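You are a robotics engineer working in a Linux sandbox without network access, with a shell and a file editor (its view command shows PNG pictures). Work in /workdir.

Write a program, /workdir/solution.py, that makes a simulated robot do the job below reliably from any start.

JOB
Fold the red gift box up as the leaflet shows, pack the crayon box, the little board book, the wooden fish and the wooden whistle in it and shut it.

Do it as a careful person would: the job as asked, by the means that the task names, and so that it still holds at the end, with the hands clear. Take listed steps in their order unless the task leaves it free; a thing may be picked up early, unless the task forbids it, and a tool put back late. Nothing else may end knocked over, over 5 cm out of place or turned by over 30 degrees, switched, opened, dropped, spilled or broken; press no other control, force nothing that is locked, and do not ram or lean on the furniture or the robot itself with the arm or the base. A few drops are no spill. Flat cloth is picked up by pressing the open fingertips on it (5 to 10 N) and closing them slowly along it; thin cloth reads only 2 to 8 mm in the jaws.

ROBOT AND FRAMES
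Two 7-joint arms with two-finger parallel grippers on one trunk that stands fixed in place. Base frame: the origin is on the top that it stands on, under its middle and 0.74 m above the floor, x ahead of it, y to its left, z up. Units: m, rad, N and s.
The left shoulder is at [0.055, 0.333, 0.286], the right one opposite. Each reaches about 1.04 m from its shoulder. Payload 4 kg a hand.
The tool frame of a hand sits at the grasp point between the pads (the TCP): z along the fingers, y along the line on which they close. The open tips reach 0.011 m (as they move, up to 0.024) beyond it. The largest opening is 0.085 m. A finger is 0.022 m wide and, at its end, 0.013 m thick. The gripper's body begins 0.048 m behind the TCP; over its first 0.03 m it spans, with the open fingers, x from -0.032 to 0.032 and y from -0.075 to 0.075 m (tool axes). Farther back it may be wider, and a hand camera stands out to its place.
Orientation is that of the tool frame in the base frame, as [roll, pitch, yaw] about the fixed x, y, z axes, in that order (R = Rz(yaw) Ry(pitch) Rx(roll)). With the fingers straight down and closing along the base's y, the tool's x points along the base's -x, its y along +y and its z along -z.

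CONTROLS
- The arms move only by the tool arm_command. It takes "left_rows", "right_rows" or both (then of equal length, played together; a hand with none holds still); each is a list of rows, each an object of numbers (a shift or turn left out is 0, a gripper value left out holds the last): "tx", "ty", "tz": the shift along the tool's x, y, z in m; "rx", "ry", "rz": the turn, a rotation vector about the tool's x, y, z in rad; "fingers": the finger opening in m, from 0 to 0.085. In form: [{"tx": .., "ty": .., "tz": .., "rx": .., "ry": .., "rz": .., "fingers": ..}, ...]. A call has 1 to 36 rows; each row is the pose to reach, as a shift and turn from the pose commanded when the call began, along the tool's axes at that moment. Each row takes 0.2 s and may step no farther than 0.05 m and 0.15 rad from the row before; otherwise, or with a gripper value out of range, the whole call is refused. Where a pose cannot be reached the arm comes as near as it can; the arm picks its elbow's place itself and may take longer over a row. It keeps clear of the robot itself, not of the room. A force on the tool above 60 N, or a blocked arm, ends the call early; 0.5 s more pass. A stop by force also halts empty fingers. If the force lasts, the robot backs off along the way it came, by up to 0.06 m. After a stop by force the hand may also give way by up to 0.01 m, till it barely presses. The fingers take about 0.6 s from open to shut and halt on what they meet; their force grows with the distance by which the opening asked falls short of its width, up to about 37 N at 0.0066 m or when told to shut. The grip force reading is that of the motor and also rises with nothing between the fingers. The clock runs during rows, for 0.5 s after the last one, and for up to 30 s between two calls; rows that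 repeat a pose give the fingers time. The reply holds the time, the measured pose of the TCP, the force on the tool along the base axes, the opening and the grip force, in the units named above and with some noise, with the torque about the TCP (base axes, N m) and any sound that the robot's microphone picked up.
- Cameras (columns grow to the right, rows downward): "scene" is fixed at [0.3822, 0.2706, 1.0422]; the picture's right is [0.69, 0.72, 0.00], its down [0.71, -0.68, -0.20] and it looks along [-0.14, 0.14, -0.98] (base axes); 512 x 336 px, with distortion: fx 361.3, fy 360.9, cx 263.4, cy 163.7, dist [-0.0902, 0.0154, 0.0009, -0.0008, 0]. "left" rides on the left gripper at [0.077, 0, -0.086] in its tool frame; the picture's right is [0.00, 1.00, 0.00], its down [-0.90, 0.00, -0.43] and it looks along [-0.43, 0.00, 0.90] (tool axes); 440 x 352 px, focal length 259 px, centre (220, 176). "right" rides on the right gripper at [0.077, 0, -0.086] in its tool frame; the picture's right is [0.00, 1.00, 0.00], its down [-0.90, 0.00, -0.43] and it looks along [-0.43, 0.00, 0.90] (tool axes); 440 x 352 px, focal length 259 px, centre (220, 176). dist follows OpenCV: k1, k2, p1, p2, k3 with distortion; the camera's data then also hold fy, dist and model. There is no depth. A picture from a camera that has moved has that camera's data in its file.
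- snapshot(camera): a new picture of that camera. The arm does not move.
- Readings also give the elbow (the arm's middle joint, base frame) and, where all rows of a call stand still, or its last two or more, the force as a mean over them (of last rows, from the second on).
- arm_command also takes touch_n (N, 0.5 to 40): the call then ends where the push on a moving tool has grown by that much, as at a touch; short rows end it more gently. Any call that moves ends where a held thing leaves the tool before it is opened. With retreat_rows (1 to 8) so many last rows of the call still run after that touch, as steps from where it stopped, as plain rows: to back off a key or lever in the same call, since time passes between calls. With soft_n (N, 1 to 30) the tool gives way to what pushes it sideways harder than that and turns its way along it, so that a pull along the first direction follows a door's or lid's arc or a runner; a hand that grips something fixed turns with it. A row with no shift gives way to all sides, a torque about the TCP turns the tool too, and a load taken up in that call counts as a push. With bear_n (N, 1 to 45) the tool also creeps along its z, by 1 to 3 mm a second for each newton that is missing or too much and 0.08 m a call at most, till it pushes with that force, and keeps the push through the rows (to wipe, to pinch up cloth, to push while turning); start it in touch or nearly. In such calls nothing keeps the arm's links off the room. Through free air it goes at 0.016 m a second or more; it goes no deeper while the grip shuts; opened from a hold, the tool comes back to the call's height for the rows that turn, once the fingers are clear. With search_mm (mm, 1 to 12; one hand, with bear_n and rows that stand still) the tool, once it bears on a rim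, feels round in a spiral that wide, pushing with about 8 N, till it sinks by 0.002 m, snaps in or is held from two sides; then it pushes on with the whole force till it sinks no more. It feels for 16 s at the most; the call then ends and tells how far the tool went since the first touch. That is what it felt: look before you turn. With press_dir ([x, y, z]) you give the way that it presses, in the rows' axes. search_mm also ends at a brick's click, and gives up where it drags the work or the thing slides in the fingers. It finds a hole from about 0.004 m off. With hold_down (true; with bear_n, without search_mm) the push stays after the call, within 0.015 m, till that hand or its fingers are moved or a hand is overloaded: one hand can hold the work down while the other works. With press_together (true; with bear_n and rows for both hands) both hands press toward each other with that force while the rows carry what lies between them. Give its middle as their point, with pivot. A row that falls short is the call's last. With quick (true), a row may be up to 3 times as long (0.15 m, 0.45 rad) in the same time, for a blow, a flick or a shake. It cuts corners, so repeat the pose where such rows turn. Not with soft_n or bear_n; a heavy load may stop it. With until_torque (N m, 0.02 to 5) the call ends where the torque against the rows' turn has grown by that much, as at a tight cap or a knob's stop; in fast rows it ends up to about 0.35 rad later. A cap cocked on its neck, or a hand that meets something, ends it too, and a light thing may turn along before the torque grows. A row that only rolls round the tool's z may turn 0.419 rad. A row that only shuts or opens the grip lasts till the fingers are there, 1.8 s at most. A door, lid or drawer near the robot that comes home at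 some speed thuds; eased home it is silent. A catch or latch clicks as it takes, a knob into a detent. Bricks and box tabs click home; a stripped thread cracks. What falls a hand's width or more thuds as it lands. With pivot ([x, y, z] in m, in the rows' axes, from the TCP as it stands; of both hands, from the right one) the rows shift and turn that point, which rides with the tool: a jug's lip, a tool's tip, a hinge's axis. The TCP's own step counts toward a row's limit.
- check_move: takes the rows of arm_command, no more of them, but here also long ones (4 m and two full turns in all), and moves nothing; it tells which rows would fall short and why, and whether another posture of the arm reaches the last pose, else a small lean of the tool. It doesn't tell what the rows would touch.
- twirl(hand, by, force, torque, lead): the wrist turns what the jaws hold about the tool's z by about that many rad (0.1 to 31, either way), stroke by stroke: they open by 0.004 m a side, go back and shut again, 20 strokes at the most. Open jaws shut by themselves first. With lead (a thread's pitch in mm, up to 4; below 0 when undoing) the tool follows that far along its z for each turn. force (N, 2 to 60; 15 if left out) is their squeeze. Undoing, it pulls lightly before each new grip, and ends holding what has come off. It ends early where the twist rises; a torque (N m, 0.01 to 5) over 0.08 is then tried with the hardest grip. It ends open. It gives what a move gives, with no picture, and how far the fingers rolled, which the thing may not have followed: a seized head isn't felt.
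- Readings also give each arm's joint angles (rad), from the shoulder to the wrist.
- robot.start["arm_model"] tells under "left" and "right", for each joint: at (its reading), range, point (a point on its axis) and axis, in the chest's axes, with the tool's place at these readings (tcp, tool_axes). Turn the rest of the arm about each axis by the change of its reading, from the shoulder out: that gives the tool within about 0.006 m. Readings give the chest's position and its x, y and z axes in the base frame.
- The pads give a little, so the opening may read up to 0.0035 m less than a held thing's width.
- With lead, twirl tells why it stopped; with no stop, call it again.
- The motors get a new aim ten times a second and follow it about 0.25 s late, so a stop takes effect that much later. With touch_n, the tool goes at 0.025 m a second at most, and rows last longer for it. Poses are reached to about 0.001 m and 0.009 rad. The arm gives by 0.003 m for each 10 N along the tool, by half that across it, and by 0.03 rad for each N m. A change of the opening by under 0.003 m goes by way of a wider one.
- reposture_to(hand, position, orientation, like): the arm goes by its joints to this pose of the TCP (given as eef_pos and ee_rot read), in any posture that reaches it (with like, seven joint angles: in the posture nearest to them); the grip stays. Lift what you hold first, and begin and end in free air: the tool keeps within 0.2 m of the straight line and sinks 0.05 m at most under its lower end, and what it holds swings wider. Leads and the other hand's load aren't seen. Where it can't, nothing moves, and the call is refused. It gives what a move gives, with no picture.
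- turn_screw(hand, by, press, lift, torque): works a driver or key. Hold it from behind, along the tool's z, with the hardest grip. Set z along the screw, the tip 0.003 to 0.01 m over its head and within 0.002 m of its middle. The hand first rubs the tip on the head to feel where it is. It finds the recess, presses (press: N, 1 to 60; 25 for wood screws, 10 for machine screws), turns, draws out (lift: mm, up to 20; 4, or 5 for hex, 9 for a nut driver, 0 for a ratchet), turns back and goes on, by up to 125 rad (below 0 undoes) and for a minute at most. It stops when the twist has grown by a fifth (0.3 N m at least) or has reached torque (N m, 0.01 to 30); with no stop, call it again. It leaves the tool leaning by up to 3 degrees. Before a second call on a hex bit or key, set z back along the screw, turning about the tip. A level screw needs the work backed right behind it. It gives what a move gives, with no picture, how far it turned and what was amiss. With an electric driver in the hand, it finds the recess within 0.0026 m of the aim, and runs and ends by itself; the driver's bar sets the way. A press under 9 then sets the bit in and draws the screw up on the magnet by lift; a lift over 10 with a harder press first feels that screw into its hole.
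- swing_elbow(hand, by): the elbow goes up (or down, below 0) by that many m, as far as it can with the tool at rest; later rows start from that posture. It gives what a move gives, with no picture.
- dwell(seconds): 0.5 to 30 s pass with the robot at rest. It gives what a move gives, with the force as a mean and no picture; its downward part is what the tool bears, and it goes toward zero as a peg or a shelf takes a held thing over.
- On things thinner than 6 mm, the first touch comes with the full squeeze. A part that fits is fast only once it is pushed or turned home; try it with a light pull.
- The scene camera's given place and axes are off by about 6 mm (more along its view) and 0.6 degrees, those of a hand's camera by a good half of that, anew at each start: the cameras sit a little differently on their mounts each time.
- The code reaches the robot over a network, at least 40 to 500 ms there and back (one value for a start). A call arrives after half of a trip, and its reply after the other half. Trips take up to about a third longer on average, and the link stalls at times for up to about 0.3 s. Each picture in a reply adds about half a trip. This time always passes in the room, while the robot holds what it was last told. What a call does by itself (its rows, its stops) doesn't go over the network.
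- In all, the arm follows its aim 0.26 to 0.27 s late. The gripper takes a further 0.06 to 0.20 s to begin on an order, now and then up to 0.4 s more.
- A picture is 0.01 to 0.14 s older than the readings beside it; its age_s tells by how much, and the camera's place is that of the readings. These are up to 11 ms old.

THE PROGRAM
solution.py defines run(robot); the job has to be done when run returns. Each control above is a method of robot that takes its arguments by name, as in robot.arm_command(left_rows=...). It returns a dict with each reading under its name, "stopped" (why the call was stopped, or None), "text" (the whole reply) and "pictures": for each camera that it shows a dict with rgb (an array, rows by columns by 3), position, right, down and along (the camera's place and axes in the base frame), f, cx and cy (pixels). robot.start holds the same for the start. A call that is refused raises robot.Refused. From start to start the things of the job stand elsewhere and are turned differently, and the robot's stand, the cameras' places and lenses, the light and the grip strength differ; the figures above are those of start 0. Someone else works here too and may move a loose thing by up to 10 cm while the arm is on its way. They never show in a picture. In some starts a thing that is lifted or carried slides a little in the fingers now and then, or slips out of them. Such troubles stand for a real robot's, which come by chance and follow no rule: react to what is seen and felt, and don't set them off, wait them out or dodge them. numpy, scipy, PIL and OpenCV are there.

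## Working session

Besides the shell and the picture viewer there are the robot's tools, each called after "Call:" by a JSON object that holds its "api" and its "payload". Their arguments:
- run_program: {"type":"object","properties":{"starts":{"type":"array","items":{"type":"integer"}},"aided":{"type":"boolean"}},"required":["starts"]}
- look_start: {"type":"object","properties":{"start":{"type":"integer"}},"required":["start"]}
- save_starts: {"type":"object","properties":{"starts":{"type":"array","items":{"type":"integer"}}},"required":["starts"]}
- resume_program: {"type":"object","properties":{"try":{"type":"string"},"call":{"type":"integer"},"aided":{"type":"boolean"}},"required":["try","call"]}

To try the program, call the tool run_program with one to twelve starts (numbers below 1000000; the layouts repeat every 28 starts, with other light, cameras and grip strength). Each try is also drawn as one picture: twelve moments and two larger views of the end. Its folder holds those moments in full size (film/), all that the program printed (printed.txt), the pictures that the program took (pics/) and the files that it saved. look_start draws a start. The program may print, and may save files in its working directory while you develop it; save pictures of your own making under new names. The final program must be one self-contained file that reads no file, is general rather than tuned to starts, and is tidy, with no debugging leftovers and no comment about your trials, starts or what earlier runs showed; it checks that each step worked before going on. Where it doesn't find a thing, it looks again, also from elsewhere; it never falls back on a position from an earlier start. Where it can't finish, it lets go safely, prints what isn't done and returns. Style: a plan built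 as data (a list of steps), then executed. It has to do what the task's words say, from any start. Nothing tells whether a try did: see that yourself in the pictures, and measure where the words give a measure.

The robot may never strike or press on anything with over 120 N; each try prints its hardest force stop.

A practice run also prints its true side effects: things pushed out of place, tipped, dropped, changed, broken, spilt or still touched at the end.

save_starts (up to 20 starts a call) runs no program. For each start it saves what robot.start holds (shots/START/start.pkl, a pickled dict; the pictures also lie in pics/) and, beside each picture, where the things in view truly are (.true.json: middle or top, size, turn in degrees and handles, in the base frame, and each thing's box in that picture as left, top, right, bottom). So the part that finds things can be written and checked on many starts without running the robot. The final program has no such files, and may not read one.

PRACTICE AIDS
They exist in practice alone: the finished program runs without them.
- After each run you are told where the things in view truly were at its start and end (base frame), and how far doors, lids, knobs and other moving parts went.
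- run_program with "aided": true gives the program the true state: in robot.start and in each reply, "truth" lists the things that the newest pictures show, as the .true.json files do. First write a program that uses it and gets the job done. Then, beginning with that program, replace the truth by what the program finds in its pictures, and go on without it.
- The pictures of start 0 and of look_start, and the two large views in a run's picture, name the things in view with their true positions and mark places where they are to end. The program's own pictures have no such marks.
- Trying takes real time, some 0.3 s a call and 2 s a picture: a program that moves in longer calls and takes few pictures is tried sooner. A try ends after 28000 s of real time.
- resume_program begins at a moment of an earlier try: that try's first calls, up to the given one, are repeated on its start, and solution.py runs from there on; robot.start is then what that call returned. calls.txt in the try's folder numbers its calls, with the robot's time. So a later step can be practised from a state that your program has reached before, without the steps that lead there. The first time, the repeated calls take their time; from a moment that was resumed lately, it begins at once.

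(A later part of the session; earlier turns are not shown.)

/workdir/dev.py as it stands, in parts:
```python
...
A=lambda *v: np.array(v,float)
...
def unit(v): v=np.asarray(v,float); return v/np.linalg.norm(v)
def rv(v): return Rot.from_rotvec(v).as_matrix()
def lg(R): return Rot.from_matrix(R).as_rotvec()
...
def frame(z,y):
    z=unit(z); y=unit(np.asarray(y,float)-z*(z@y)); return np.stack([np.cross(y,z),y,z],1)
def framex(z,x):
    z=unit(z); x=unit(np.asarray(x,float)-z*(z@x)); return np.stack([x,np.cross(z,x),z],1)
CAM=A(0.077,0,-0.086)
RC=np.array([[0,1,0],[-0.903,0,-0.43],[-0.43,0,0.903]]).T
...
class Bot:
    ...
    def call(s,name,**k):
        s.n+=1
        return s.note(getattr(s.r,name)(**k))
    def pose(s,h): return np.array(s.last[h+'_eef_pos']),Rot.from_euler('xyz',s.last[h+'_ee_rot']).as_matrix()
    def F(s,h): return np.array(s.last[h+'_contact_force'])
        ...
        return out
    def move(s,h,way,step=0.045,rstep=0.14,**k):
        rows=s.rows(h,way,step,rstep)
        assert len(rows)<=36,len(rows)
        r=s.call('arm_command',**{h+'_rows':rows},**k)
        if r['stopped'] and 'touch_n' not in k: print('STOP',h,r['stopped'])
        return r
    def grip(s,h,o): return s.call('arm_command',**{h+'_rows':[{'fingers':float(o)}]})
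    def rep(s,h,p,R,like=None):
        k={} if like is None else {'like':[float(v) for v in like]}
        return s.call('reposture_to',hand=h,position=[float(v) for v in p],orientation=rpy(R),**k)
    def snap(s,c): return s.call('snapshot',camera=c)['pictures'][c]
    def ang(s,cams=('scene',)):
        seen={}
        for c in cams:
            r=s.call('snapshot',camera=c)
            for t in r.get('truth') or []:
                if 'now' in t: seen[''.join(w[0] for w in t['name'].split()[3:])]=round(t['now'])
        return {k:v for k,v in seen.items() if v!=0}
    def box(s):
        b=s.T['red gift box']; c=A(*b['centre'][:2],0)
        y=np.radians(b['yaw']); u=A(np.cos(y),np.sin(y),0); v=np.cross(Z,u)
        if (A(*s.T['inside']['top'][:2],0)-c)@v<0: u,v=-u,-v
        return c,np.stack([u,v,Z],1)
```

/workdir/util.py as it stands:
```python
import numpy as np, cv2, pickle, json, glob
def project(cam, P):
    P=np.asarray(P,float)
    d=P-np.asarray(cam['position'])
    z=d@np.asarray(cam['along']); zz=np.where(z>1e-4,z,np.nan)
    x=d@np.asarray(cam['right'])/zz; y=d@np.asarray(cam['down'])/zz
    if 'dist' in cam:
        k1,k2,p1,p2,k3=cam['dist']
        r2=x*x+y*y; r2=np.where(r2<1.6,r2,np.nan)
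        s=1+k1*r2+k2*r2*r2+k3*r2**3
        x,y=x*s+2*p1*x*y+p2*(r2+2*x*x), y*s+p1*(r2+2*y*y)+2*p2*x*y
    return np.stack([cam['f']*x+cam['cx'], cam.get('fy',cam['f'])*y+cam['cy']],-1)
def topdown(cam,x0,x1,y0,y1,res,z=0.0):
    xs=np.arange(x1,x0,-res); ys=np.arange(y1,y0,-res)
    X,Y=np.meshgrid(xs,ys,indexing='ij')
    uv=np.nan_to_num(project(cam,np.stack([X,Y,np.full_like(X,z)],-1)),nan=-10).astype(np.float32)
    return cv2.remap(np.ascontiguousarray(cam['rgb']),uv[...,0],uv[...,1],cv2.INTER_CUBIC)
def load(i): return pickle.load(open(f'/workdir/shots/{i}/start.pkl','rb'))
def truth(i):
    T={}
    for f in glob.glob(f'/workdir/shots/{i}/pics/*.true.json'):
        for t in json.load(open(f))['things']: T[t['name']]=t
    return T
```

View /workdir/v/a.png

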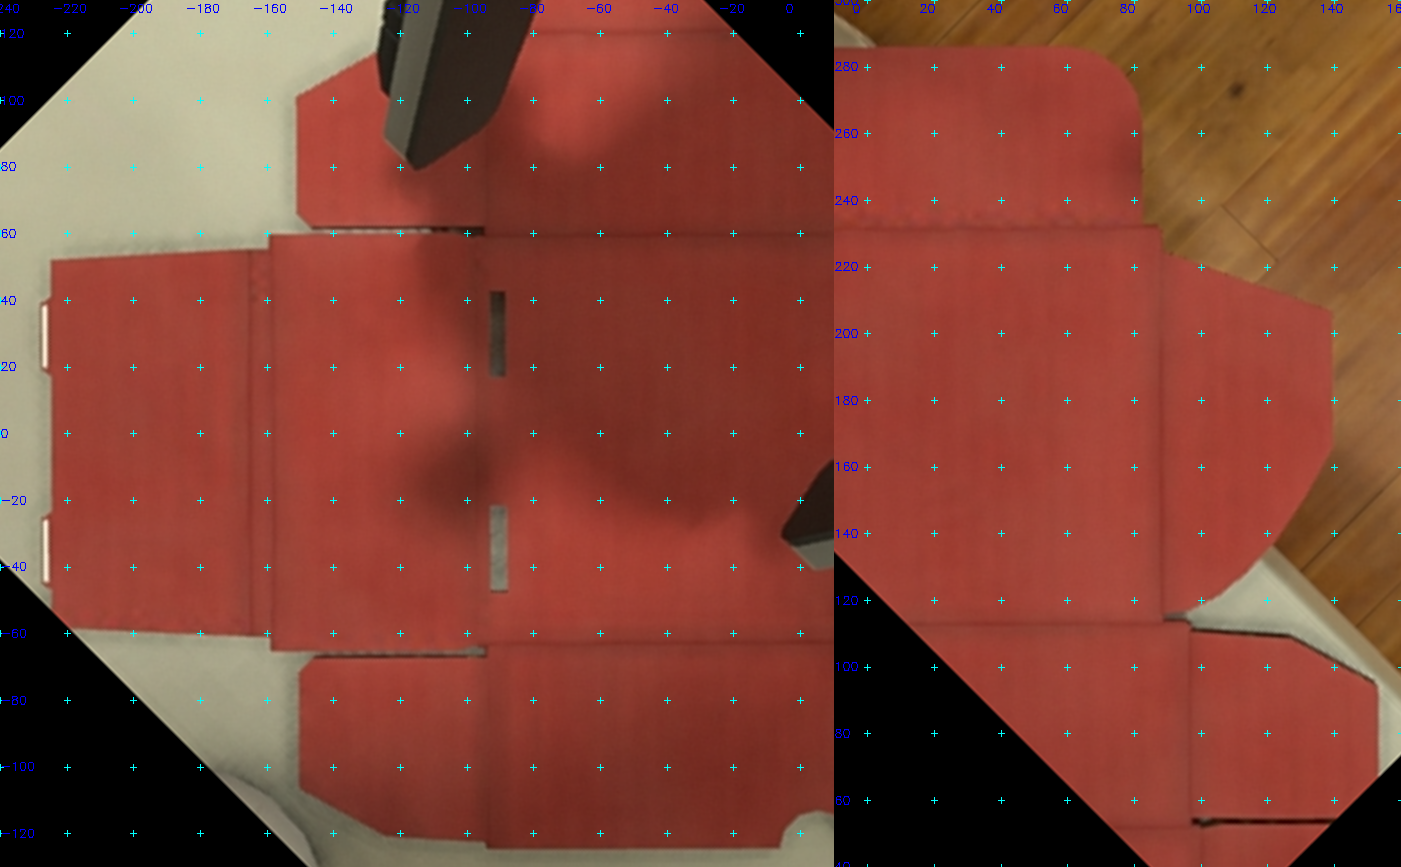

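```bash
cd /workdir; cat > solution.py <<'EOF'
import sys; sys.path.insert(0,'/workdir')
from dev import *
def run(robot):
    b=Bot(robot)
    c,B=b.box()
    b.move('left',[(A(0.3,0.6,0.3),b.pose('left')[1])])
    R=frame(-Z,B[:,0])
    b.move('right',[(c+0.1*Z,R),(c+0.025*Z,R)])
    r=b.move('right',[(c+0.005*Z,R)],touch_n=4); print(r['text'])
    p=b.pose('right')[0]
    R2=frame(-Z,A(0,1,0))
    for k in range(1,4):
        q=p+(A(0.28,0.0,p[2])-p)*k/3
        Rk=R@rv(lg(R.T@R2)*k/3)
        r=b.move('right',[(q,Rk)],step=0.015,bear_n=8)
        print(b.pose('right')[0],b.F('right'),r['right_torque'],r['stopped'],b.T['red gift box']['centre'],b.T['red gift box']['yaw'])
    b.move('right',[(q+0.1*Z,Rk)])
    print(b.ang()); print(b.T['red gift box'])
EOF
```

```text
(no output)
```

Call:
{"api": "run_program", "payload": {"starts": [0], "aided": true}}

```text
start 0: the program ran to its end; ended at 15 s after 8 calls; force stops 0; side effects: none; picture: runs/005_start0/film.png
truly, at the start (base frame, m): red gift box middle [0.251, 0.256, 0.002], turned 70.0 degrees; crayon box middle [0.234, 0.566, 0.009], turned -124.0 degrees; red gift box inside top [0.247, 0.257, 0.003], turned 70.0 degrees; little board book middle [0.336, 0.578, 0.009], turned 30.0 degrees; wooden fish middle [0.36, 0.793, 0.009], turned 17.0 degrees; wooden whistle middle [0.139, 0.643, 0.009], turned -100.0 degrees; red gift box left front ear middle [0.292, 0.113, 0.002], turned to -0.0 degrees (shut 90.0, open 0.0); red gift box front wall middle [0.334, 0.227, 0.002], turned to 0.0 degrees (shut 90.0, open 0.0); red gift box left outer wall middle [0.208, 0.135, 0.002], turned to -0.0 degrees (shut 90.0, open 0.0); red gift box left wall top middle [0.197, 0.105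, 0.002], turned to 0.0 degrees (shut 90.0, open 0.0); red gift box right front ear middle [0.373, 0.341, 0.002], turned to -0.0 degrees (shut 90.0, open 0.0); red gift box left inner wall middle [0.186, 0.074, 0.002], turned to 0.0 degrees (shut 90.0, open 0.0); red gift box right outer wall middle [0.294, 0.377, 0.002], turned to -0.0 degrees (shut 90.0, open 0.0); red gift box left back ear middle [0.128, 0.171, 0.002], turned to 0.0 degrees (shut 90.0, open 0.0); red gift box right inner wall middle [0.315, 0.438, 0.002], turned to 0.0 degrees (shut 90.0, open 0.0); red gift box back wall middle [0.167, 0.286, 0.002], turned to -0.0 degrees (shut 90.0, open 0.0)
truly, at the end (base frame, m): red gift box middle [0.273, 0.109, 0.002], turned 69.0 degrees; crayon box middle [0.234, 0.566, 0.009], turned -124.0 degrees; red gift box inside top [0.269, 0.11, 0.003], turned 69.0 degrees; little board book middle [0.336, 0.578, 0.009], turned 30.0 degrees; wooden fish middle [0.36, 0.793, 0.009], turned 17.0 degrees; wooden whistle middle [0.139, 0.643, 0.009], turned -100.0 degrees; red gift box left front ear middle [0.31, -0.036, 0.002], turned to 0.0 degrees (shut 90.0, open 0.0); red gift box left outer wall middle [0.227, -0.01, 0.002], turned to 0.0 degrees (shut 90.0, open 0.0); red gift box left wall top middle [0.215, -0.041, 0.002], turned to 0.3 degrees (shut 90.0, open 0.0); red gift box left inner wall middle [0.203, -0.071, 0.002], turned to 0.1 degrees (shut 90.0, open 0.0); red gift box front wall middle [0.355, 0.077, 0.002], turned to 0.1 degrees (shut 90.0, open 0.0); red gift box left back ear middle [0.148, 0.028, 0.002], turned to 0.0 degrees (shut 90.0, open 0.0); red gift box back wall middle [0.19, 0.141, 0.002], turned to 0.0 degrees (shut 90.0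, open 0.0); red gift box right front ear middle [0.398, 0.19, 0.002], turned to 0.0 degrees (shut 90.0, open 0.0); red gift box left lid wing middle [0.069, 0.071, 0.002], turned to 0.1 degrees (shut 90.0, open 0.0); red gift box right outer wall middle [0.319, 0.228, 0.002], turned to 0.1 degrees (shut 90.0, open 0.0)
truly, parts that move: red gift box left front ear turns from 90 (shut) to 0 (open) degrees: -0 at the start, -0 to -0 on the way, 0 at the end; red gift box front wall turns from 90 (shut) to 0 (open) degrees: 0 at the start, 0 to 0.1 on the way, 0.1 at the end; red gift box left outer wall turns from 90 (shut) to 0 (open) degrees: -0 at the start, -0 to 0.1 on the way, 0 at the end; red gift box left wall top turns from 90 (shut) to 0 (open) degrees: 0 at the start, 0 to 0.3 on the way, 0.3 at the end; red gift box right front ear turns from 90 (shut) to 0 (open) degrees: -0 at the start, -0 to -0 on the way, 0 at the end; red gift box left inner wall turns from 90 (shut) to 0 (open) degrees: 0 at the start, 0 to 0.1 on the way, 0.1 at the end; red gift box right outer wall turns from 90 (shut) to 0 (open) degrees: -0 at the start, -0 to 0.1 on the way, 0.1 at the end; red gift box left back ear turns from 90 (shut) to 0 (open) degrees: 0 at the start, 0 to 0 on the way, 0 at the end
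time_s: 6.5
left_eef_pos: [0.3007, 0.6031, 0.2981]
left_ee_rot: [3.141, 0.0, 3.141]
left_contact_force: [0.9, -0.3, -0.1]
left_torque: [-0.01, 0.02, 0.03]
left_opening: 0.0851
left_finger_force: 0.1
left_joint angles: [-0.661, 0.15, 0.223, 1.728, -0.035, 1.269, -2.25]
left_elbow: [0.1059, 0.3758, 0.7012]
right_eef_pos: [0.2507, 0.2561, 0.014]
right_ee_rot: [-3.142, -0.002, 2.796]
right_contact_force: [0.3, 0.1, 0.9]
right_torque: [0.01, 0.02, -0.05]
right_opening: 0.0852
right_finger_force: 0.4
right_joint angles: [1.307, 1.023, 0.115, 1.164, -0.122, 0.962, 1.618]
right_elbow: [0.1585, 0.0166, 0.5052]
right joints allow a turn about the tool's z of: [5.236, -2.094]
chest position: [0.0001, -0.0001, 0.286]
chest axes: [[1.0, 0.0, 0.0], [0.0, 1.0, 0.0], [0.0, 0.0, 1.0]]
stopped in row 1 (right hand): the force on the tool changed by as much as was asked; the commanded pose now lies on the row's line, as far along as the tool got
[0.2601 0.1749 0.0131] [-0.9  4.  11.7] [-0.4, 0.37, -0.04] None [0.259, 0.212, 0.002] 69.0
STOP right stopped in row 3 (right hand): the held thing left the tool; the commanded pose is now the measured one
[0.2611 0.1561 0.0141] [0.3 0.4 0.9] [-0.04, 0.04, -0.05] stopped in row 3 (right hand): the held thing left the tool; the commanded pose is now the measured one [0.261, 0.195, 0.002] 68.0
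[0.2816 0.0023 0.0132] [-1.3  3.5  9. ] [0.28, 0.04, 0.05] None [0.273, 0.11, 0.002] 69.0
STOP right stopped in row 3 (right hand): the held thing left the tool; the commanded pose is now the measured one
{}
{'name': 'red gift box', 'centre': [0.273, 0.109, 0.002], 'size': [0.196, 0.118, 0.003], 'yaw': 69.0, 'tilt': 0, 'foot_top_z': [0.0, 0.003]}
```

View /workdir/runs/005_start0/film.png

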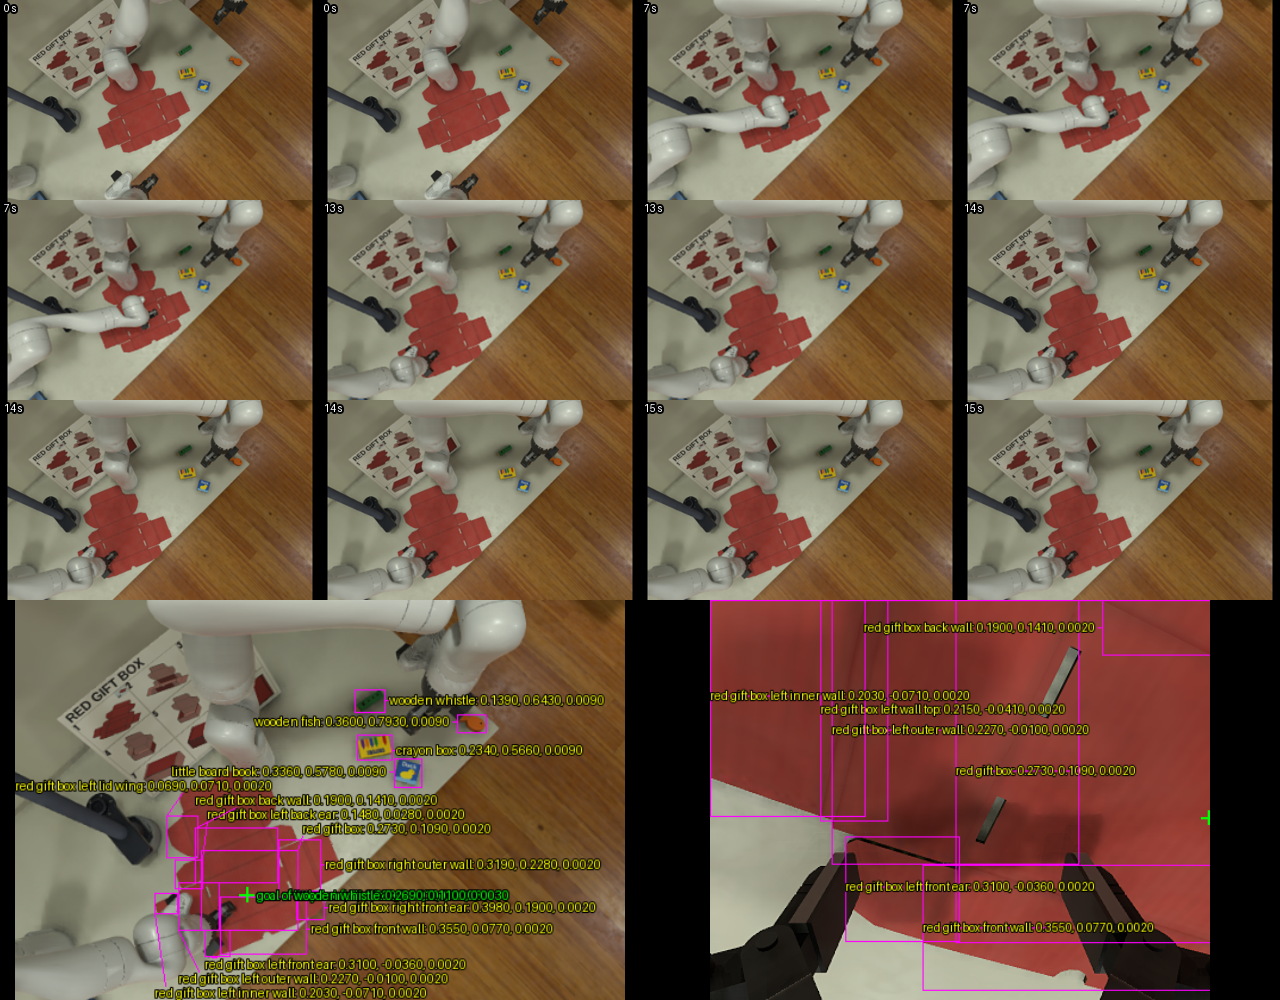

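```bash
cd /workdir; python3 - <<'EOF'
s=open('dev.py').read()
s=s.replace("""        if r['stopped'] and 'touch_n' not in k: print('STOP',h,r['stopped'])
        return r
""","""        if r['stopped'] and 'left the tool' in r['stopped'] and again:
            return s.move(h,way[-1:],step,rstep,again=again-1,**k)
        if r['stopped'] and 'touch_n' not in k: print('STOP',h,r['stopped'][:70])
        return r
    def mf(s,h):
        r=s.call('dwell',seconds=0.5); return np.array(r.get(h+'_mean force',r[h+'_contact_force']))
    def now(s):
        return {''.join(w[0] for w in t['name'].split()[3:]):round(t['now']) for t in s.last.get('truth',[]) if 'now' in t and round(t['now'])}
    def bp(s):
        t=s.T['red gift box']; return A(*t['centre'],t['yaw'],t['tilt'])
""").replace("def move(s,h,way,step=0.045,rstep=0.14,**k):","def move(s,h,way,step=0.045,rstep=0.14,again=2,**k):")
open('dev.py','w').write(s)
EOF
cat > solution.py <<'EOF'
import sys; sys.path.insert(0,'/workdir')
from dev import *
def run(robot):
    b=Bot(robot)
    c,B=b.box()
    b.move('left',[(A(0.3,0.6,0.3),b.pose('left')[1])])
    h='right'
    sign=-1
    for o,tx,ty,N,step in [(0.085,0,0,3,0.004),(0.085,0,0,15,0.004),(0.0,0,0,5,0.004),(0.0,0,0.3,5,0.004),(0.0,0.3,0,5,0.004),(0.04,0,0,5,0.004),(0.04,0,0,5,0.02)]:
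        c,B=b.box()
        R=frame(-Z,B[:,0])@rv(A(tx,ty,0))
        b.move(h,[(c+0.05*Z,R,o)]); b.move(h,[(c+0.035*Z,R,o)])
        r=b.move(h,[(c+0.005*Z,R)],touch_n=2,step=0.003)
        p=b.pose(h)[0]; p0=b.bp()
        r=b.move(h,[(p+A(0,0.04*sign,0),R)],step=step,bear_n=N,again=0)
        print(o,tx,ty,N,step,'z',p[2],'hand',b.pose(h)[0]-p,'box',b.bp()-p0,'F',b.F(h))
        if b.bp()[1]<0.17: sign=1
        b.move(h,[(b.pose(h)[0]+0.03*Z,R)])
    # bare table
    for o in (0.085,0):
        c=A(0.3,-0.15,0); R=frame(-Z,A(0,1,0))
        b.move(h,[(c+0.05*Z,R,o)]); b.move(h,[(c+0.035*Z,R,o)])
        r=b.move(h,[(c+0.005*Z,R)],touch_n=2,step=0.003)
        p=b.pose(h)[0]
        r=b.move(h,[(p+A(0,0.04,0),R)],step=0.004,bear_n=15,again=0)
        print('table',o,p[2],b.pose(h)[0]-p,b.F(h))
        b.move(h,[(b.pose(h)[0]+0.03*Z,R)])
EOF
```

```text
(no output)
```

Call:
{"api": "run_program", "payload": {"starts": [0], "aided": true}}

```text
start 0: the program ran to its end; ended at 80 s after 47 calls; force stops 0; side effects: none; picture: runs/006_start0/film.png
truly, at the start (base frame, m): red gift box middle [0.251, 0.256, 0.002], turned 70.0 degrees; crayon box middle [0.234, 0.566, 0.009], turned -124.0 degrees; red gift box inside top [0.247, 0.257, 0.003], turned 70.0 degrees; little board book middle [0.336, 0.578, 0.009], turned 30.0 degrees; wooden fish middle [0.36, 0.793, 0.009], turned 17.0 degrees; wooden whistle middle [0.139, 0.643, 0.009], turned -100.0 degrees; red gift box left front ear middle [0.292, 0.113, 0.002], turned to -0.0 degrees (shut 90.0, open 0.0); red gift box front wall middle [0.334, 0.227, 0.002], turned to 0.0 degrees (shut 90.0, open 0.0); red gift box left outer wall middle [0.208, 0.135, 0.002], turned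 to -0.0 degrees (shut 90.0, open 0.0); red gift box left wall top middle [0.197, 0.105, 0.002], turned to 0.0 degrees (shut 90.0, open 0.0); red gift box right front ear middle [0.373, 0.341, 0.002], turned to -0.0 degrees (shut 90.0, open 0.0); red gift box left inner wall middle [0.186, 0.074, 0.002], turned to 0.0 degrees (shut 90.0, open 0.0); red gift box right outer wall middle [0.294, 0.377, 0.002], turned to -0.0 degrees (shut 90.0, open 0.0); red gift box left back ear middle [0.128, 0.171, 0.002], turned to 0.0 degrees (shut 90.0, open 0.0); red gift box right inner wall middle [0.315, 0.438, 0.002], turned to 0.0 degrees (shut 90.0, open 0.0); red gift box back wall middle [0.167, 0.286, 0.002], turned to -0.0 degrees (shut 90.0, open 0.0)
truly, at the end (base frame, m): red gift box middle [0.253, 0.195, 0.002], turned 68.0 degrees; crayon box middle [0.234, 0.566, 0.009], turned -124.0 degrees; red gift box inside top [0.249, 0.196, 0.003], turned 68.0 degrees; little board book middle [0.336, 0.578, 0.009], turned 30.0 degrees; wooden fish middle [0.36, 0.793, 0.009], turned 17.0 degrees; wooden whistle middle [0.139, 0.643, 0.009], turned -100.0 degrees; red gift box left front ear middle [0.288, 0.05, 0.002], turned to 0.2 degrees (shut 90.0, open 0.0); red gift box left inner wall middle [0.18, 0.016, 0.002], turned to -0.0 degrees (shut 90.0, open 0.0); red gift box left wall top middle [0.192, 0.046, 0.002], turned to -0.0 degrees (shut 90.0, open 0.0); red gift box left outer wall middle [0.205, 0.076, 0.002], turned to 0.0 degrees (shut 90.0, open 0.0); pillar middle [0.175, -0.365, 0.083], turned 90.0 degrees; red gift box front wall middle [0.335, 0.162, 0.002], turned to 0.1 degrees (shut 90.0, open 0.0); red gift box left back ear middle [0.127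, 0.116, 0.002], turned to 0.3 degrees (shut 90.0, open 0.0); candle block middle [0.205, -0.43, 0.01], turned 90.0 degrees; red gift box back wall middle [0.171, 0.228, 0.002], turned to 0.0 degrees (shut 90.0, open 0.0); red gift box right inner wall middle [0.326, 0.374, 0.002], turned to 0.0 degrees (shut 90.0, open 0.0)
truly, parts that move: red gift box left front ear turns from 90 (shut) to 0 (open) degrees: -0 at the start, -0 to 0.2 on the way, 0.2 at the end; red gift box front wall turns from 90 (shut) to 0 (open) degrees: 0 at the start, 0 to 0.1 on the way, 0.1 at the end; red gift box left outer wall turns from 90 (shut) to 0 (open) degrees: -0 at the start, -0 to 0.2 on the way, 0 at the end; red gift box left wall top turns from 90 (shut) to 0 (open) degrees: 0 at the start, 0 to 0 on the way, -0 at the end; red gift box right front ear turns from 90 (shut) to 0 (open) degrees: -0 at the start, -0 to -0 on the way, 0 at the end; red gift box left inner wall turns from 90 (shut) to 0 (open) degrees: 0 at the start, 0 to 0 on the way, -0 at the end; red gift box right outer wall turns from 90 (shut) to 0 (open) degrees: -0 at the start, -0 to 0.2 on the way, 0.1 at the end; red gift box left back ear turns from 90 (shut) to 0 (open) degrees: 0 at the start, 0 to 0.3 on the way, 0.3 at the end
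0.085 0 0 3 0.004 z 0.0137 hand [ 0.0001 -0.0411 -0.0001] box [ 0.002 -0.014  0.     0.     0.   ] F [-0.1  1.6  2.8]
0.085 0 0 15 0.004 z 0.0138 hand [-0.0007 -0.0317 -0.0013] box [ 0.002 -0.018  0.    -1.     0.   ] F [-1.   5.8 14.1]
0.0 0 0 5 0.004 z 0.0271 hand [ 0.0008 -0.0375 -0.0003] box [ 0.001 -0.017  0.    -1.     0.   ] F [0.3 2.4 4.7]
0.0 0 0.3 5 0.004 z 0.0292 hand [-0.002  -0.0373 -0.0002] box [ 0.    -0.019  0.    -1.     0.   ] F [-0.6  2.   5.7]
0.0 0.3 0 5 0.004 z 0.028 hand [ 0.     -0.0409 -0.0001] box [ 0.    -0.018  0.    -1.     0.   ] F [-0.3  0.3  3.9]
0.04 0 0 5 0.004 z 0.0255 hand [0.001  0.0401 0.    ] box [-0.002  0.016  0.     1.     0.   ] F [ 1.5 -1.9  4.9]
0.04 0 0 5 0.02 z 0.0254 hand [ 0.0016  0.0409 -0.0001] box [-0.001  0.012  0.     1.     0.   ] F [ 1.8 -1.9  6.2]
table 0.085 0.0108 [-0.0003  0.0339 -0.0006] [ -0.7 -12.4  15.9]
table 0 0.0239 [ 0.      0.0371 -0.0002] [ 0.6 -8.  14.1]
```

```bash
cd /workdir; cat > solution.py <<'EOF'
import sys; sys.path.insert(0,'/workdir')
from dev import *
def run(robot):
    b=Bot(robot)
    c,B=b.box(); U,V=B[:,0],B[:,1]
    W=lambda u,v,z: c+B@A(u,v,z)
    # holder: left, shut, leaning back toward its own side
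    Rl=framex(unit(-Z-0.35*U-0.35*V),V+U)
    pl=W(0.06,0.04,0.003)-0.028*Rl[:,2]
    b.rep('left',pl+0.06*Z,Rl); b.move('left',[(pl+0.012*Z,Rl,0)])
    b.move('left',[(pl-0.02*Z,Rl)],touch_n=3,step=0.004)
    r=b.move('left',[b.pose('left')]*3,bear_n=20,hold_down=True); print(b.pose('left')[0],b.F('left'))
    # lifter: right, shut, vertical, flat side toward the edge
    Rr=framex(-Z,-V)
    p=W(-0.045,-0.119-0.011-0.008,0.024)
    b.rep('right',p+0.08*Z,Rr); b.move('right',[(p+0.01*Z,Rr,0)])
    b.snap('scene')
    b.move('right',[(p+0.0005*Z,Rr)],step=0.004)
    b.move('right',[(p+0.0005*Z+0.02*V,Rr)],touch_n=4,step=0.002)
    q=b.pose('right')[0]; print('edge',B.T@(q-c),B.T@b.mf('right'),b.bp(),b.now())
    for dz,dv in [(0.004,0.0007),(0.008,0.0012),(0.015,0.003),(0.025,0.008)]:
        b.move('right',[(q+dz*Z+dv*V,Rr)],step=0.002)
        print(dz,B.T@(b.pose('right')[0]-c),B.T@b.mf('right'),b.bp(),b.now())
    b.snap('scene'); print(b.now())
EOF
```

```text
(no output)
```

Call:
{"api": "run_program", "payload": {"starts": [24], "aided": true}}

```text
start 24: the program ran to its end; ended at 38 s after 19 calls; force stops 0; side effects: gift box is still touched; picture: runs/007_start24/film.png
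truly, at the start (base frame, m): red gift box middle [0.237, -0.106, 0.002], turned 101.0 degrees; crayon box middle [0.267, 0.136, 0.009], turned -35.0 degrees; red gift box inside top [0.234, -0.107, 0.003], turned 101.0 degrees; little board book middle [0.087, 0.101, 0.009], turned -121.0 degrees; wooden fish middle [0.274, 0.302, 0.009], turned 110.0 degrees; wooden whistle middle [-0.005, 0.179, 0.009], turned -171.0 degrees; red gift box front wall middle [0.324, -0.089, 0.002], turned to 0.0 degrees (shut 90.0, open 0.0); red gift box left front ear middle [0.347, -0.207, 0.002], turned to -0.0 degrees (shut 90.0, open 0.0); red gift box right front ear middle [0.299, 0.03, 0.002], turned to -0.0 degrees (shut 90.0, open 0.0); red gift box left outer wall middle [0.263, -0.231, 0.002], turned to -0.0 degrees (shut 90.0, open 0.0); red gift box left wall top middle [0.269, -0.264, 0.002], turned to 0.0 degrees (shut 90.0, open 0.0); red gift box right outer wall middle [0.212, 0.02, 0.002], turned to -0.0 degrees (shut 90.0, open 0.0); red gift box left inner wall middle [0.276, -0.295, 0.002], turned to 0.0 degrees (shut 90.0, open 0.0); red gift box right wall top middle [0.206, 0.052, 0.002], turned to -0.0 degrees (shut 90.0, open 0.0); red gift box back wall middle [0.151, -0.123, 0.002], turned to -0.0 degrees (shut 90.0, open 0.0); red gift box right inner wall middle [0.199, 0.083, 0.002], turned to 0.0 degrees (shut 90.0, open 0.0)
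truly, at the end (base frame, m): red gift box middle [0.238, -0.108, 0.002], turned 101.0 degrees; crayon box middle [0.267, 0.136, 0.009], turned -35.0 degrees; red gift box inside top [0.234, -0.109, 0.003], turned 101.0 degrees; little board book middle [0.087, 0.101, 0.009], turned -121.0 degrees; wooden fish middle [0.274, 0.302, 0.009], turned 110.0 degrees; wooden whistle middle [-0.005, 0.179, 0.009], turned -171.0 degrees; red gift box right back ear middle [0.13, -0.006, 0.002], turned to 0.0 degrees (shut 90.0, open 0.0); red gift box front wall middle [0.325, -0.091, 0.002], turned to 0.0 degrees (shut 90.0, open 0.0); red gift box right outer wall middle [0.214, 0.018, 0.002], turned to 0.0 degrees (shut 90.0, open 0.0); red gift box back wall middle [0.151, -0.125, 0.002], turned to 0.0 degrees (shut 90.0, open 0.0); red gift box left front ear middle [0.347, -0.211, 0.002], turned to -0.0 degrees (shut 90.0, open 0.0); red gift box right wall top middle [0.208, 0.05, 0.002], turned to -0.0 degrees (shut 90.0, open 0.0); red gift box right inner wall middle [0.202, 0.082, 0.002], turned to -0.0 degrees (shut 90.0, open 0.0); red gift box lid middle [0.066, -0.141, 0.002], turned to -0.0 degrees (shut 90.0, open 0.0); red gift box right front ear middle [0.301, 0.027, 0.002], turned to 0.0 degrees (shut 90.0, open 0.0); red gift box left outer wall middle [0.262, -0.234, 0.002], turned to -0.0 degrees (shut 90.0, open 0.0)
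truly, parts that move: red gift box front wall turns from 90 (shut) to 0 (open) degrees: 0 at the start, 0 to 0 on the way, 0 at the end; red gift box left front ear turns from 90 (shut) to 0 (open) degrees: -0 at the start, -0 to -0 on the way, -0 at the end; red gift box right front ear turns from 90 (shut) to 0 (open) degrees: -0 at the start, -0 to -0 on the way, 0 at the end; red gift box left outer wall turns from 90 (shut) to 0 (open) degrees: -0 at the start, -0 to -0 on the way, -0 at the end; red gift box left wall top turns from 90 (shut) to 0 (open) degrees: 0 at the start, 0 to 0 on the way, 0 at the end; red gift box right outer wall turns from 90 (shut) to 0 (open) degrees: -0 at the start, -0 to -0 on the way, 0 at the end; red gift box left inner wall turns from 90 (shut) to 0 (open) degrees: 0 at the start, 0 to 0 on the way, -0 at the end; red gift box right wall top turns from 90 (shut) to 0 (open) degrees: -0 at the start, -0 to -0 on the way, -0 at the end
[ 0.1767 -0.0478  0.0285] [-5.9  5.9 18.6]
edge [-0.0453 -0.1296  0.0258] [ 0.2967 -0.0984 -0.1   ] [  0.238  -0.108   0.002 101.      0.   ] {}
0.004 [-0.0447 -0.1286  0.0301] [ 0.2945 -0.0572  0.18  ] [  0.238  -0.108   0.002 101.      0.   ] {}
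0.008 [-0.0451 -0.1281  0.0337] [-0.1505 -0.093   0.27  ] [  0.238  -0.108   0.002 101.      0.   ] {}
0.015 [-0.0451 -0.1272  0.0413] [ 0.0927 -0.0995  0.12  ] [  0.238  -0.108   0.002 101.      0.   ] {}
0.025 [-0.0453 -0.1212  0.0507] [ 0.2258 -0.0439  0.    ] [  0.238  -0.108   0.002 101.      0.   ] {}
{}
```

```bash
cd /workdir; cat > solution.py <<'EOF'
import sys; sys.path.insert(0,'/workdir')
from dev import *
import pickle
def run(robot):
    b=Bot(robot)
    c,B=b.box(); U,V=B[:,0],B[:,1]
    W=lambda u,v,z: c+B@A(u,v,z)
    P=A(0.45,0.0,0.25); pics=[]
    Rc=framex(A(0,-1,0),A(-1,0,0)); R=Rc@RC.T
    b.rep('right',P-A(0,0.1,0),framex(-Z,A(-1,0,0)))
    b.rep('left',P+A(0,0.23,0.03)-R@CAM,R)
    for x,o in [(A(0,-1,0),0.085),(A(0,-1,0),0.0),(A(-1,0,0),0.0),(A(-1,0,0),0.085)]:
        b.rep('right',P,framex(-Z,x)); b.grip('right',o)
        pics.append((b.pose('right'),b.snap('left')))
    pickle.dump(pics,open('/workdir/v/fing.pkl','wb'))
    Rl=framex(unit(-Z-0.35*U-0.35*V),V+U)
    pl=W(0.06,0.04,0.003)-0.028*Rl[:,2]
    b.rep('right',P+A(0,-0.25,0),framex(-Z,-V))
    b.rep('left',pl+0.06*Z,Rl); b.move('left',[(pl+0.012*Z,Rl,0)])
    b.move('left',[(pl-0.02*Z,Rl)],touch_n=3,step=0.004)
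    r=b.move('left',[b.pose('left')]*3,bear_n=20,hold_down=True,press_dir=list(Rl.T@-Z)); print(b.pose('left')[0],b.F('left'))
    Rr=framex(-Z,-V)
    p=W(-0.045,-0.119-0.011-0.006,0.024)
    b.rep('right',p+0.08*Z,Rr); b.move('right',[(p+0.01*Z,Rr,0)])
    b.snap('scene')
    b.move('right',[(p-0.01*Z,Rr)],step=0.003,touch_n=2)
    q=b.pose('right')[0]; print('table',B.T@(q-c),B.T@b.mf('right'))
    for i in range(1,7):
        b.move('right',[(q+0.0002*Z+0.002*i*V,Rr)],step=0.002)
        print(i,B.T@(b.pose('right')[0]-c),B.T@b.mf('right'),b.bp(),b.now())
        if b.F('right')@V<-4: break
    q=q+0.002*i*V
    for dz,dv in [(0.002,0.0),(0.004,0.0003),(0.008,0.0008),(0.015,0.0025),(0.025,0.007)]:
        b.move('right',[(q+dz*Z+dv*V,Rr)],step=0.002)
        print(dz,B.T@(b.pose('right')[0]-c),B.T@b.mf('right'),b.bp(),b.now())
EOF
```

```text
(no output)
```

Call:
{"api": "run_program", "payload": {"starts": [24], "aided": true}}

```text
start 24: the program crashed; ended at 1 s after 2 calls; force stops 0; side effects: none; picture: runs/008_start24/film.png
truly, at the start (base frame, m): red gift box middle [0.237, -0.106, 0.002], turned 101.0 degrees; crayon box middle [0.267, 0.136, 0.009], turned -35.0 degrees; red gift box inside top [0.234, -0.107, 0.003], turned 101.0 degrees; little board book middle [0.087, 0.101, 0.009], turned -121.0 degrees; wooden fish middle [0.274, 0.302, 0.009], turned 110.0 degrees; wooden whistle middle [-0.005, 0.179, 0.009], turned -171.0 degrees; red gift box front wall middle [0.324, -0.089, 0.002], turned to 0.0 degrees (shut 90.0, open 0.0); red gift box left front ear middle [0.347, -0.207, 0.002], turned to -0.0 degrees (shut 90.0, open 0.0); red gift box right front ear middle [0.299, 0.03, 0.002], turned to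 -0.0 degrees (shut 90.0, open 0.0); red gift box left outer wall middle [0.263, -0.231, 0.002], turned to -0.0 degrees (shut 90.0, open 0.0); red gift box left wall top middle [0.269, -0.264, 0.002], turned to 0.0 degrees (shut 90.0, open 0.0); red gift box right outer wall middle [0.212, 0.02, 0.002], turned to -0.0 degrees (shut 90.0, open 0.0); red gift box left inner wall middle [0.276, -0.295, 0.002], turned to 0.0 degrees (shut 90.0, open 0.0); red gift box right wall top middle [0.206, 0.052, 0.002], turned to -0.0 degrees (shut 90.0, open 0.0); red gift box back wall middle [0.151, -0.123, 0.002], turned to -0.0 degrees (shut 90.0, open 0.0); red gift box right inner wall middle [0.199, 0.083, 0.002], turned to 0.0 degrees (shut 90.0, open 0.0)
truly, at the end (base frame, m): red gift box middle [0.237, -0.106, 0.002], turned 101.0 degrees; crayon box middle [0.267, 0.136, 0.009], turned -35.0 degrees; red gift box inside top [0.234, -0.107, 0.003], turned 101.0 degrees; little board book middle [0.087, 0.101, 0.009], turned -121.0 degrees; wooden fish middle [0.274, 0.302, 0.009], turned 110.0 degrees; wooden whistle middle [-0.005, 0.179, 0.009], turned -171.0 degrees; red gift box front wall middle [0.324, -0.089, 0.002], turned to 0.0 degrees (shut 90.0, open 0.0); red gift box left front ear middle [0.347, -0.207, 0.002], turned to -0.0 degrees (shut 90.0, open 0.0); red gift box right front ear middle [0.299, 0.03, 0.002], turned to -0.0 degrees (shut 90.0, open 0.0); red gift box left outer wall middle [0.263, -0.231, 0.002], turned to -0.0 degrees (shut 90.0, open 0.0); red gift box left wall top middle [0.269, -0.264, 0.002], turned to 0.0 degrees (shut 90.0, open 0.0); red gift box left inner wall middle [0.276, -0.295, 0.002], turned to 0.0 degrees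 (shut 90.0, open 0.0); red gift box right outer wall middle [0.212, 0.02, 0.002], turned to -0.0 degrees (shut 90.0, open 0.0); red gift box right wall top middle [0.206, 0.052, 0.002], turned to -0.0 degrees (shut 90.0, open 0.0); red gift box back wall middle [0.151, -0.123, 0.002], turned to -0.0 degrees (shut 90.0, open 0.0); red gift box left back ear middle [0.176, -0.242, 0.002], turned to 0.0 degrees (shut 90.0, open 0.0)
truly, parts that move: red gift box front wall turns from 90 (shut) to 0 (open) degrees: 0 at the start, 0 to 0 on the way, 0 at the end; red gift box left front ear turns from 90 (shut) to 0 (open) degrees: -0 at the start, -0 to -0 on the way, -0 at the end; red gift box right front ear turns from 90 (shut) to 0 (open) degrees: -0 at the start, -0 to -0 on the way, -0 at the end; red gift box left outer wall turns from 90 (shut) to 0 (open) degrees: -0 at the start, -0 to -0 on the way, -0 at the end; red gift box left wall top turns from 90 (shut) to 0 (open) degrees: 0 at the start, 0 to 0 on the way, 0 at the end; red gift box right outer wall turns from 90 (shut) to 0 (open) degrees: -0 at the start, -0 to -0 on the way, -0 at the end; red gift box left inner wall turns from 90 (shut) to 0 (open) degrees: 0 at the start, 0 to 0 on the way, 0 at the end; red gift box right wall top turns from 90 (shut) to 0 (open) degrees: -0 at the start, -0 to -0 on the way, -0 at the end
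Traceback (most recent call last):
  File "solution.py", line 11, in run
    b.rep('left',P+A(0,0.23,0.03)-R@CAM,R)
    ~~~~~^^^^^^^^^^^^^^^^^^^^^^^^^^^^^^^^^
  File "/workdir/dev.py", line 66, in rep
    return s.call('reposture_to',hand=h,position=[float(v) for v in p],orientation=rpy(R),**k)
           ~~~~~~^^^^^^^^^^^^^^^^^^^^^^^^^^^^^^^^^^^^^^^^^^^^^^^^^^^^^^^^^^^^^^^^^^^^^^^^^^^^^
  File "/workdir/dev.py", line 30, in call
    return s.note(getattr(s.r,name)(**k))
                  ~~~~~~~~~~~~~~~~~^^^^^
Refused: it found no way there; nothing moved
```

```bash
cd /workdir; python3 -c "
from dev import *
import pickle
pics=pickle.load(open('v/fing.pkl','rb'))
ims=[]
for (p,R),cam in pics:
    res=0.0005
    X,Zz=np.meshgrid(np.arange(0.11,-0.11,-res),np.arange(0.2,-0.04,-res))
    P=p+X[...,None]*A(1,0,0)+Zz[...,None]*Z
    uv=project(cam,P).astype(np.float32)
    im=cv2.remap(cam['rgb'],uv[...,0],uv[...,1],cv2.INTER_CUBIC)
    im=(255*(im/255.)**0.6).astype(np.uint8)
    for x in range(20,440,40):
        for y in range(0,480,40): cv2.drawMarker(im,(x,y),(0,255,255),0,4,1)
    ims.append(im)
cv2.imwrite('v/a.png',np.hstack(ims)[...,::-1])
"
```

```text
Traceback (most recent call last):
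  File "<string>", line 4, in <module>
    pics=pickle.load(open('v/fing.pkl','rb'))
                     ~~~~^^^^^^^^^^^^^^^^^^^
FileNotFoundError: [Errno 2] No such file or directory: 'v/fing.pkl'
```

View /workdir/v/a.png

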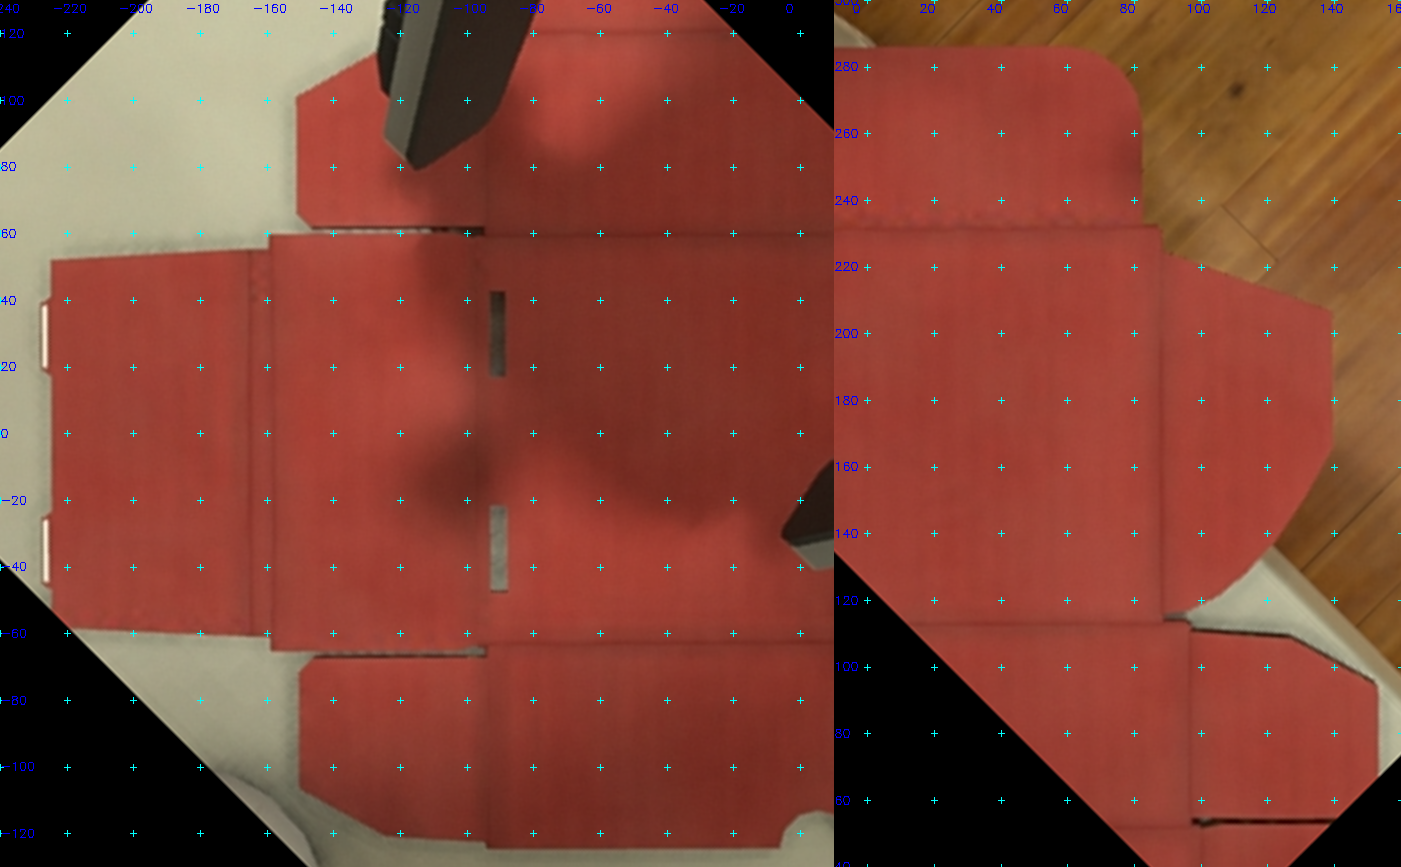

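```bash
cd /workdir; cat > kin.py <<'EOF'
import numpy as np
from scipy.spatial.transform import Rotation as Rot
def skew(a): return np.array([[0,-a[2],a[1]],[a[2],0,-a[0]],[-a[1],a[0],0]])
def logR(R):
    w=np.array([R[2,1]-R[1,2],R[0,2]-R[2,0],R[1,0]-R[0,1]])/2; s=np.linalg.norm(w); c=(np.trace(R)-1)/2
    if s<1e-6: return w if c>0 else Rot.from_matrix(R).as_rotvec()
    return w*np.arctan2(s,c)/s
class Arm:
    def __init__(s,start,h):
        m=start['arm_model'][h]; C=np.array(start['chest axes']).T; o=np.array(start['chest position'])
        s.at=np.array(m['at']); s.lim=np.array(m['range'])
        s.pt=np.array(m['point'])@C.T+o; s.ax=np.array(m['axis'])@C.T; s.ax/=np.linalg.norm(s.ax,axis=1)[:,None]
        s.tcp=C@m['tcp']+o; s.R=C@np.array(m['tool_axes']).T
        s.K=[skew(a) for a in s.ax]; s.K2=[k@k for k in s.K]
    def fk(s,q):
        R=np.eye(3); t=np.zeros(3); P=np.zeros((7,3)); Ax=np.zeros((7,3)); d=np.asarray(q)-s.at
        for i in range(7):
            P[i]=R@s.pt[i]+t; Ax[i]=R@s.ax[i]
            R=R@(np.eye(3)+np.sin(d[i])*s.K[i]+(1-np.cos(d[i]))*s.K2[i]); t=P[i]-R@s.pt[i]
        return R@s.tcp+t,R@s.R,P,Ax
    def ik(s,p,R,q,it=60,margin=0.05):
        q=np.array(q,float)
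        for _ in range(it):
            x,Q,P,Ax=s.fk(q); e=np.r_[p-x,0.3*logR(R@Q.T)]
            if np.linalg.norm(e)<2e-4: return q
            J=np.vstack([np.cross(Ax,x-P).T,0.3*Ax.T])
            w=np.ones(7)
            for _ in range(2):
                dq=w*(J.T@np.linalg.solve((J*w)@J.T+1e-4*np.eye(6),e))
                dq*=min(1,0.5/np.abs(dq).max())
                bad=(q+dq<s.lim[:,0]+margin)|(q+dq>s.lim[:,1]-margin)
                if not bad.any(): break
                w[bad]=0.01
            q=np.clip(q+dq,s.lim[:,0]+margin,s.lim[:,1]-margin)
        return None
EOF
python3 - <<'EOF'
import sys; sys.path.insert(0,'/workdir')
from dev import *; from kin import *; from util import load
s=load(24)
for h in ('left','right'):
    a=Arm(s,h); p,R,P,Ax=a.fk(np.zeros(7)); print(h,p,'\n',R,'\n',P,'\n',Ax)
a=Arm(s,'left'); P=A(0.45,0,0.25)
Rc=framex(A(0,-1,-0.47),A(-1,0,0)); R=Rc@RC.T
print(a.ik(P+A(0,0.22,0.14)-R@CAM,R,a.at))
EOF
sed -i 's/framex(A(0,-1,0),A(-1,0,0)); R=/framex(A(0,-1,-0.47),A(-1,0,0)); R=/; s/P+A(0,0.23,0.03)-R@CAM/P+A(0,0.22,0.14)-R@CAM/' solution.py
```

```text
left [0.0598 0.3287 1.3305] 
 [[-1.     -0.0001 -0.0002]
 [ 0.0001 -1.     -0.    ]
 [-0.0002 -0.      1.    ]] 
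 [[0.0601 0.33   0.1576]
 [0.0601 0.3353 0.2859]
 [0.0601 0.3417 0.4963]
 [0.0601 0.3353 0.7066]
 [0.06   0.329  0.915 ]
 [0.0601 0.3289 1.021 ]
 [0.0599 0.3287 1.1884]] 
 [[ 0.      0.     -1.    ]
 [ 0.0002  1.      0.    ]
 [-0.      0.0001  1.    ]
 [ 0.0002  1.     -0.    ]
 [-0.0001  0.      1.    ]
 [ 0.0002  1.     -0.0001]
 [-0.0002 -0.      1.    ]]
right [ 0.0599 -0.3287  1.3305] 
 [[-1.     -0.0001  0.0001]
 [ 0.0001 -1.     -0.0001]
 [ 0.0001 -0.0001  1.    ]] 
 [[ 0.0599 -0.33    0.1576]
 [ 0.06   -0.3353  0.2859]
 [ 0.0599 -0.3418  0.4963]
 [ 0.0599 -0.3354  0.7067]
 [ 0.06   -0.329   0.9151]
 [ 0.0599 -0.3289  1.021 ]
 [ 0.0599 -0.3287  1.1885]] 
 [[ 0.      0.      1.    ]
 [ 0.0001  1.      0.    ]
 [-0.0001  0.     -1.    ]
 [ 0.0001  1.      0.    ]
 [-0.      0.     -1.    ]
 [ 0.      1.      0.    ]
 [-0.0001  0.0001 -1.    ]]
None
```

```bash
cd /workdir; python3 - <<'EOF'
import sys; sys.path.insert(0,'/workdir')
from dev import *; from kin import *; from util import load
s=load(24)
a=Arm(s,'left'); ar=Arm(s,'right')
for P in [A(0.45,0,0.25),A(0.55,-0.1,0.3),A(0.6,-0.15,0.3)]:
  for d in [A(0,-1,0),A(0.7,-0.7,0),A(0.5,-0.86,0)]:
    d=unit(d)
    Rc=framex(d-0.47*Z,np.cross(d,Z)); R=Rc@RC.T
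    print(P,d,a.ik(P-0.22*d+0.14*Z-R@CAM,R,a.at))
EOF
```

```text
[0.45 0.   0.25] [ 0. -1.  0.] None
[0.45 0.   0.25] [ 0.7071 -0.7071  0.    ] None
[0.45 0.   0.25] [ 0.5026 -0.8645  0.    ] None
[ 0.55 -0.1   0.3 ] [ 0. -1.  0.] None
[ 0.55 -0.1   0.3 ] [ 0.7071 -0.7071  0.    ] None
[ 0.55 -0.1   0.3 ] [ 0.5026 -0.8645  0.    ] [-0.4796  0.6585 -0.9007  2.3876 -2.3687  1.0164 -2.9823]
[ 0.6  -0.15  0.3 ] [ 0. -1.  0.] None
[ 0.6  -0.15  0.3 ] [ 0.7071 -0.7071  0.    ] None
[ 0.6  -0.15  0.3 ] [ 0.5026 -0.8645  0.    ] [-0.3047  0.7092 -0.8507  2.2012 -2.4395  0.9363 -2.9998]
```

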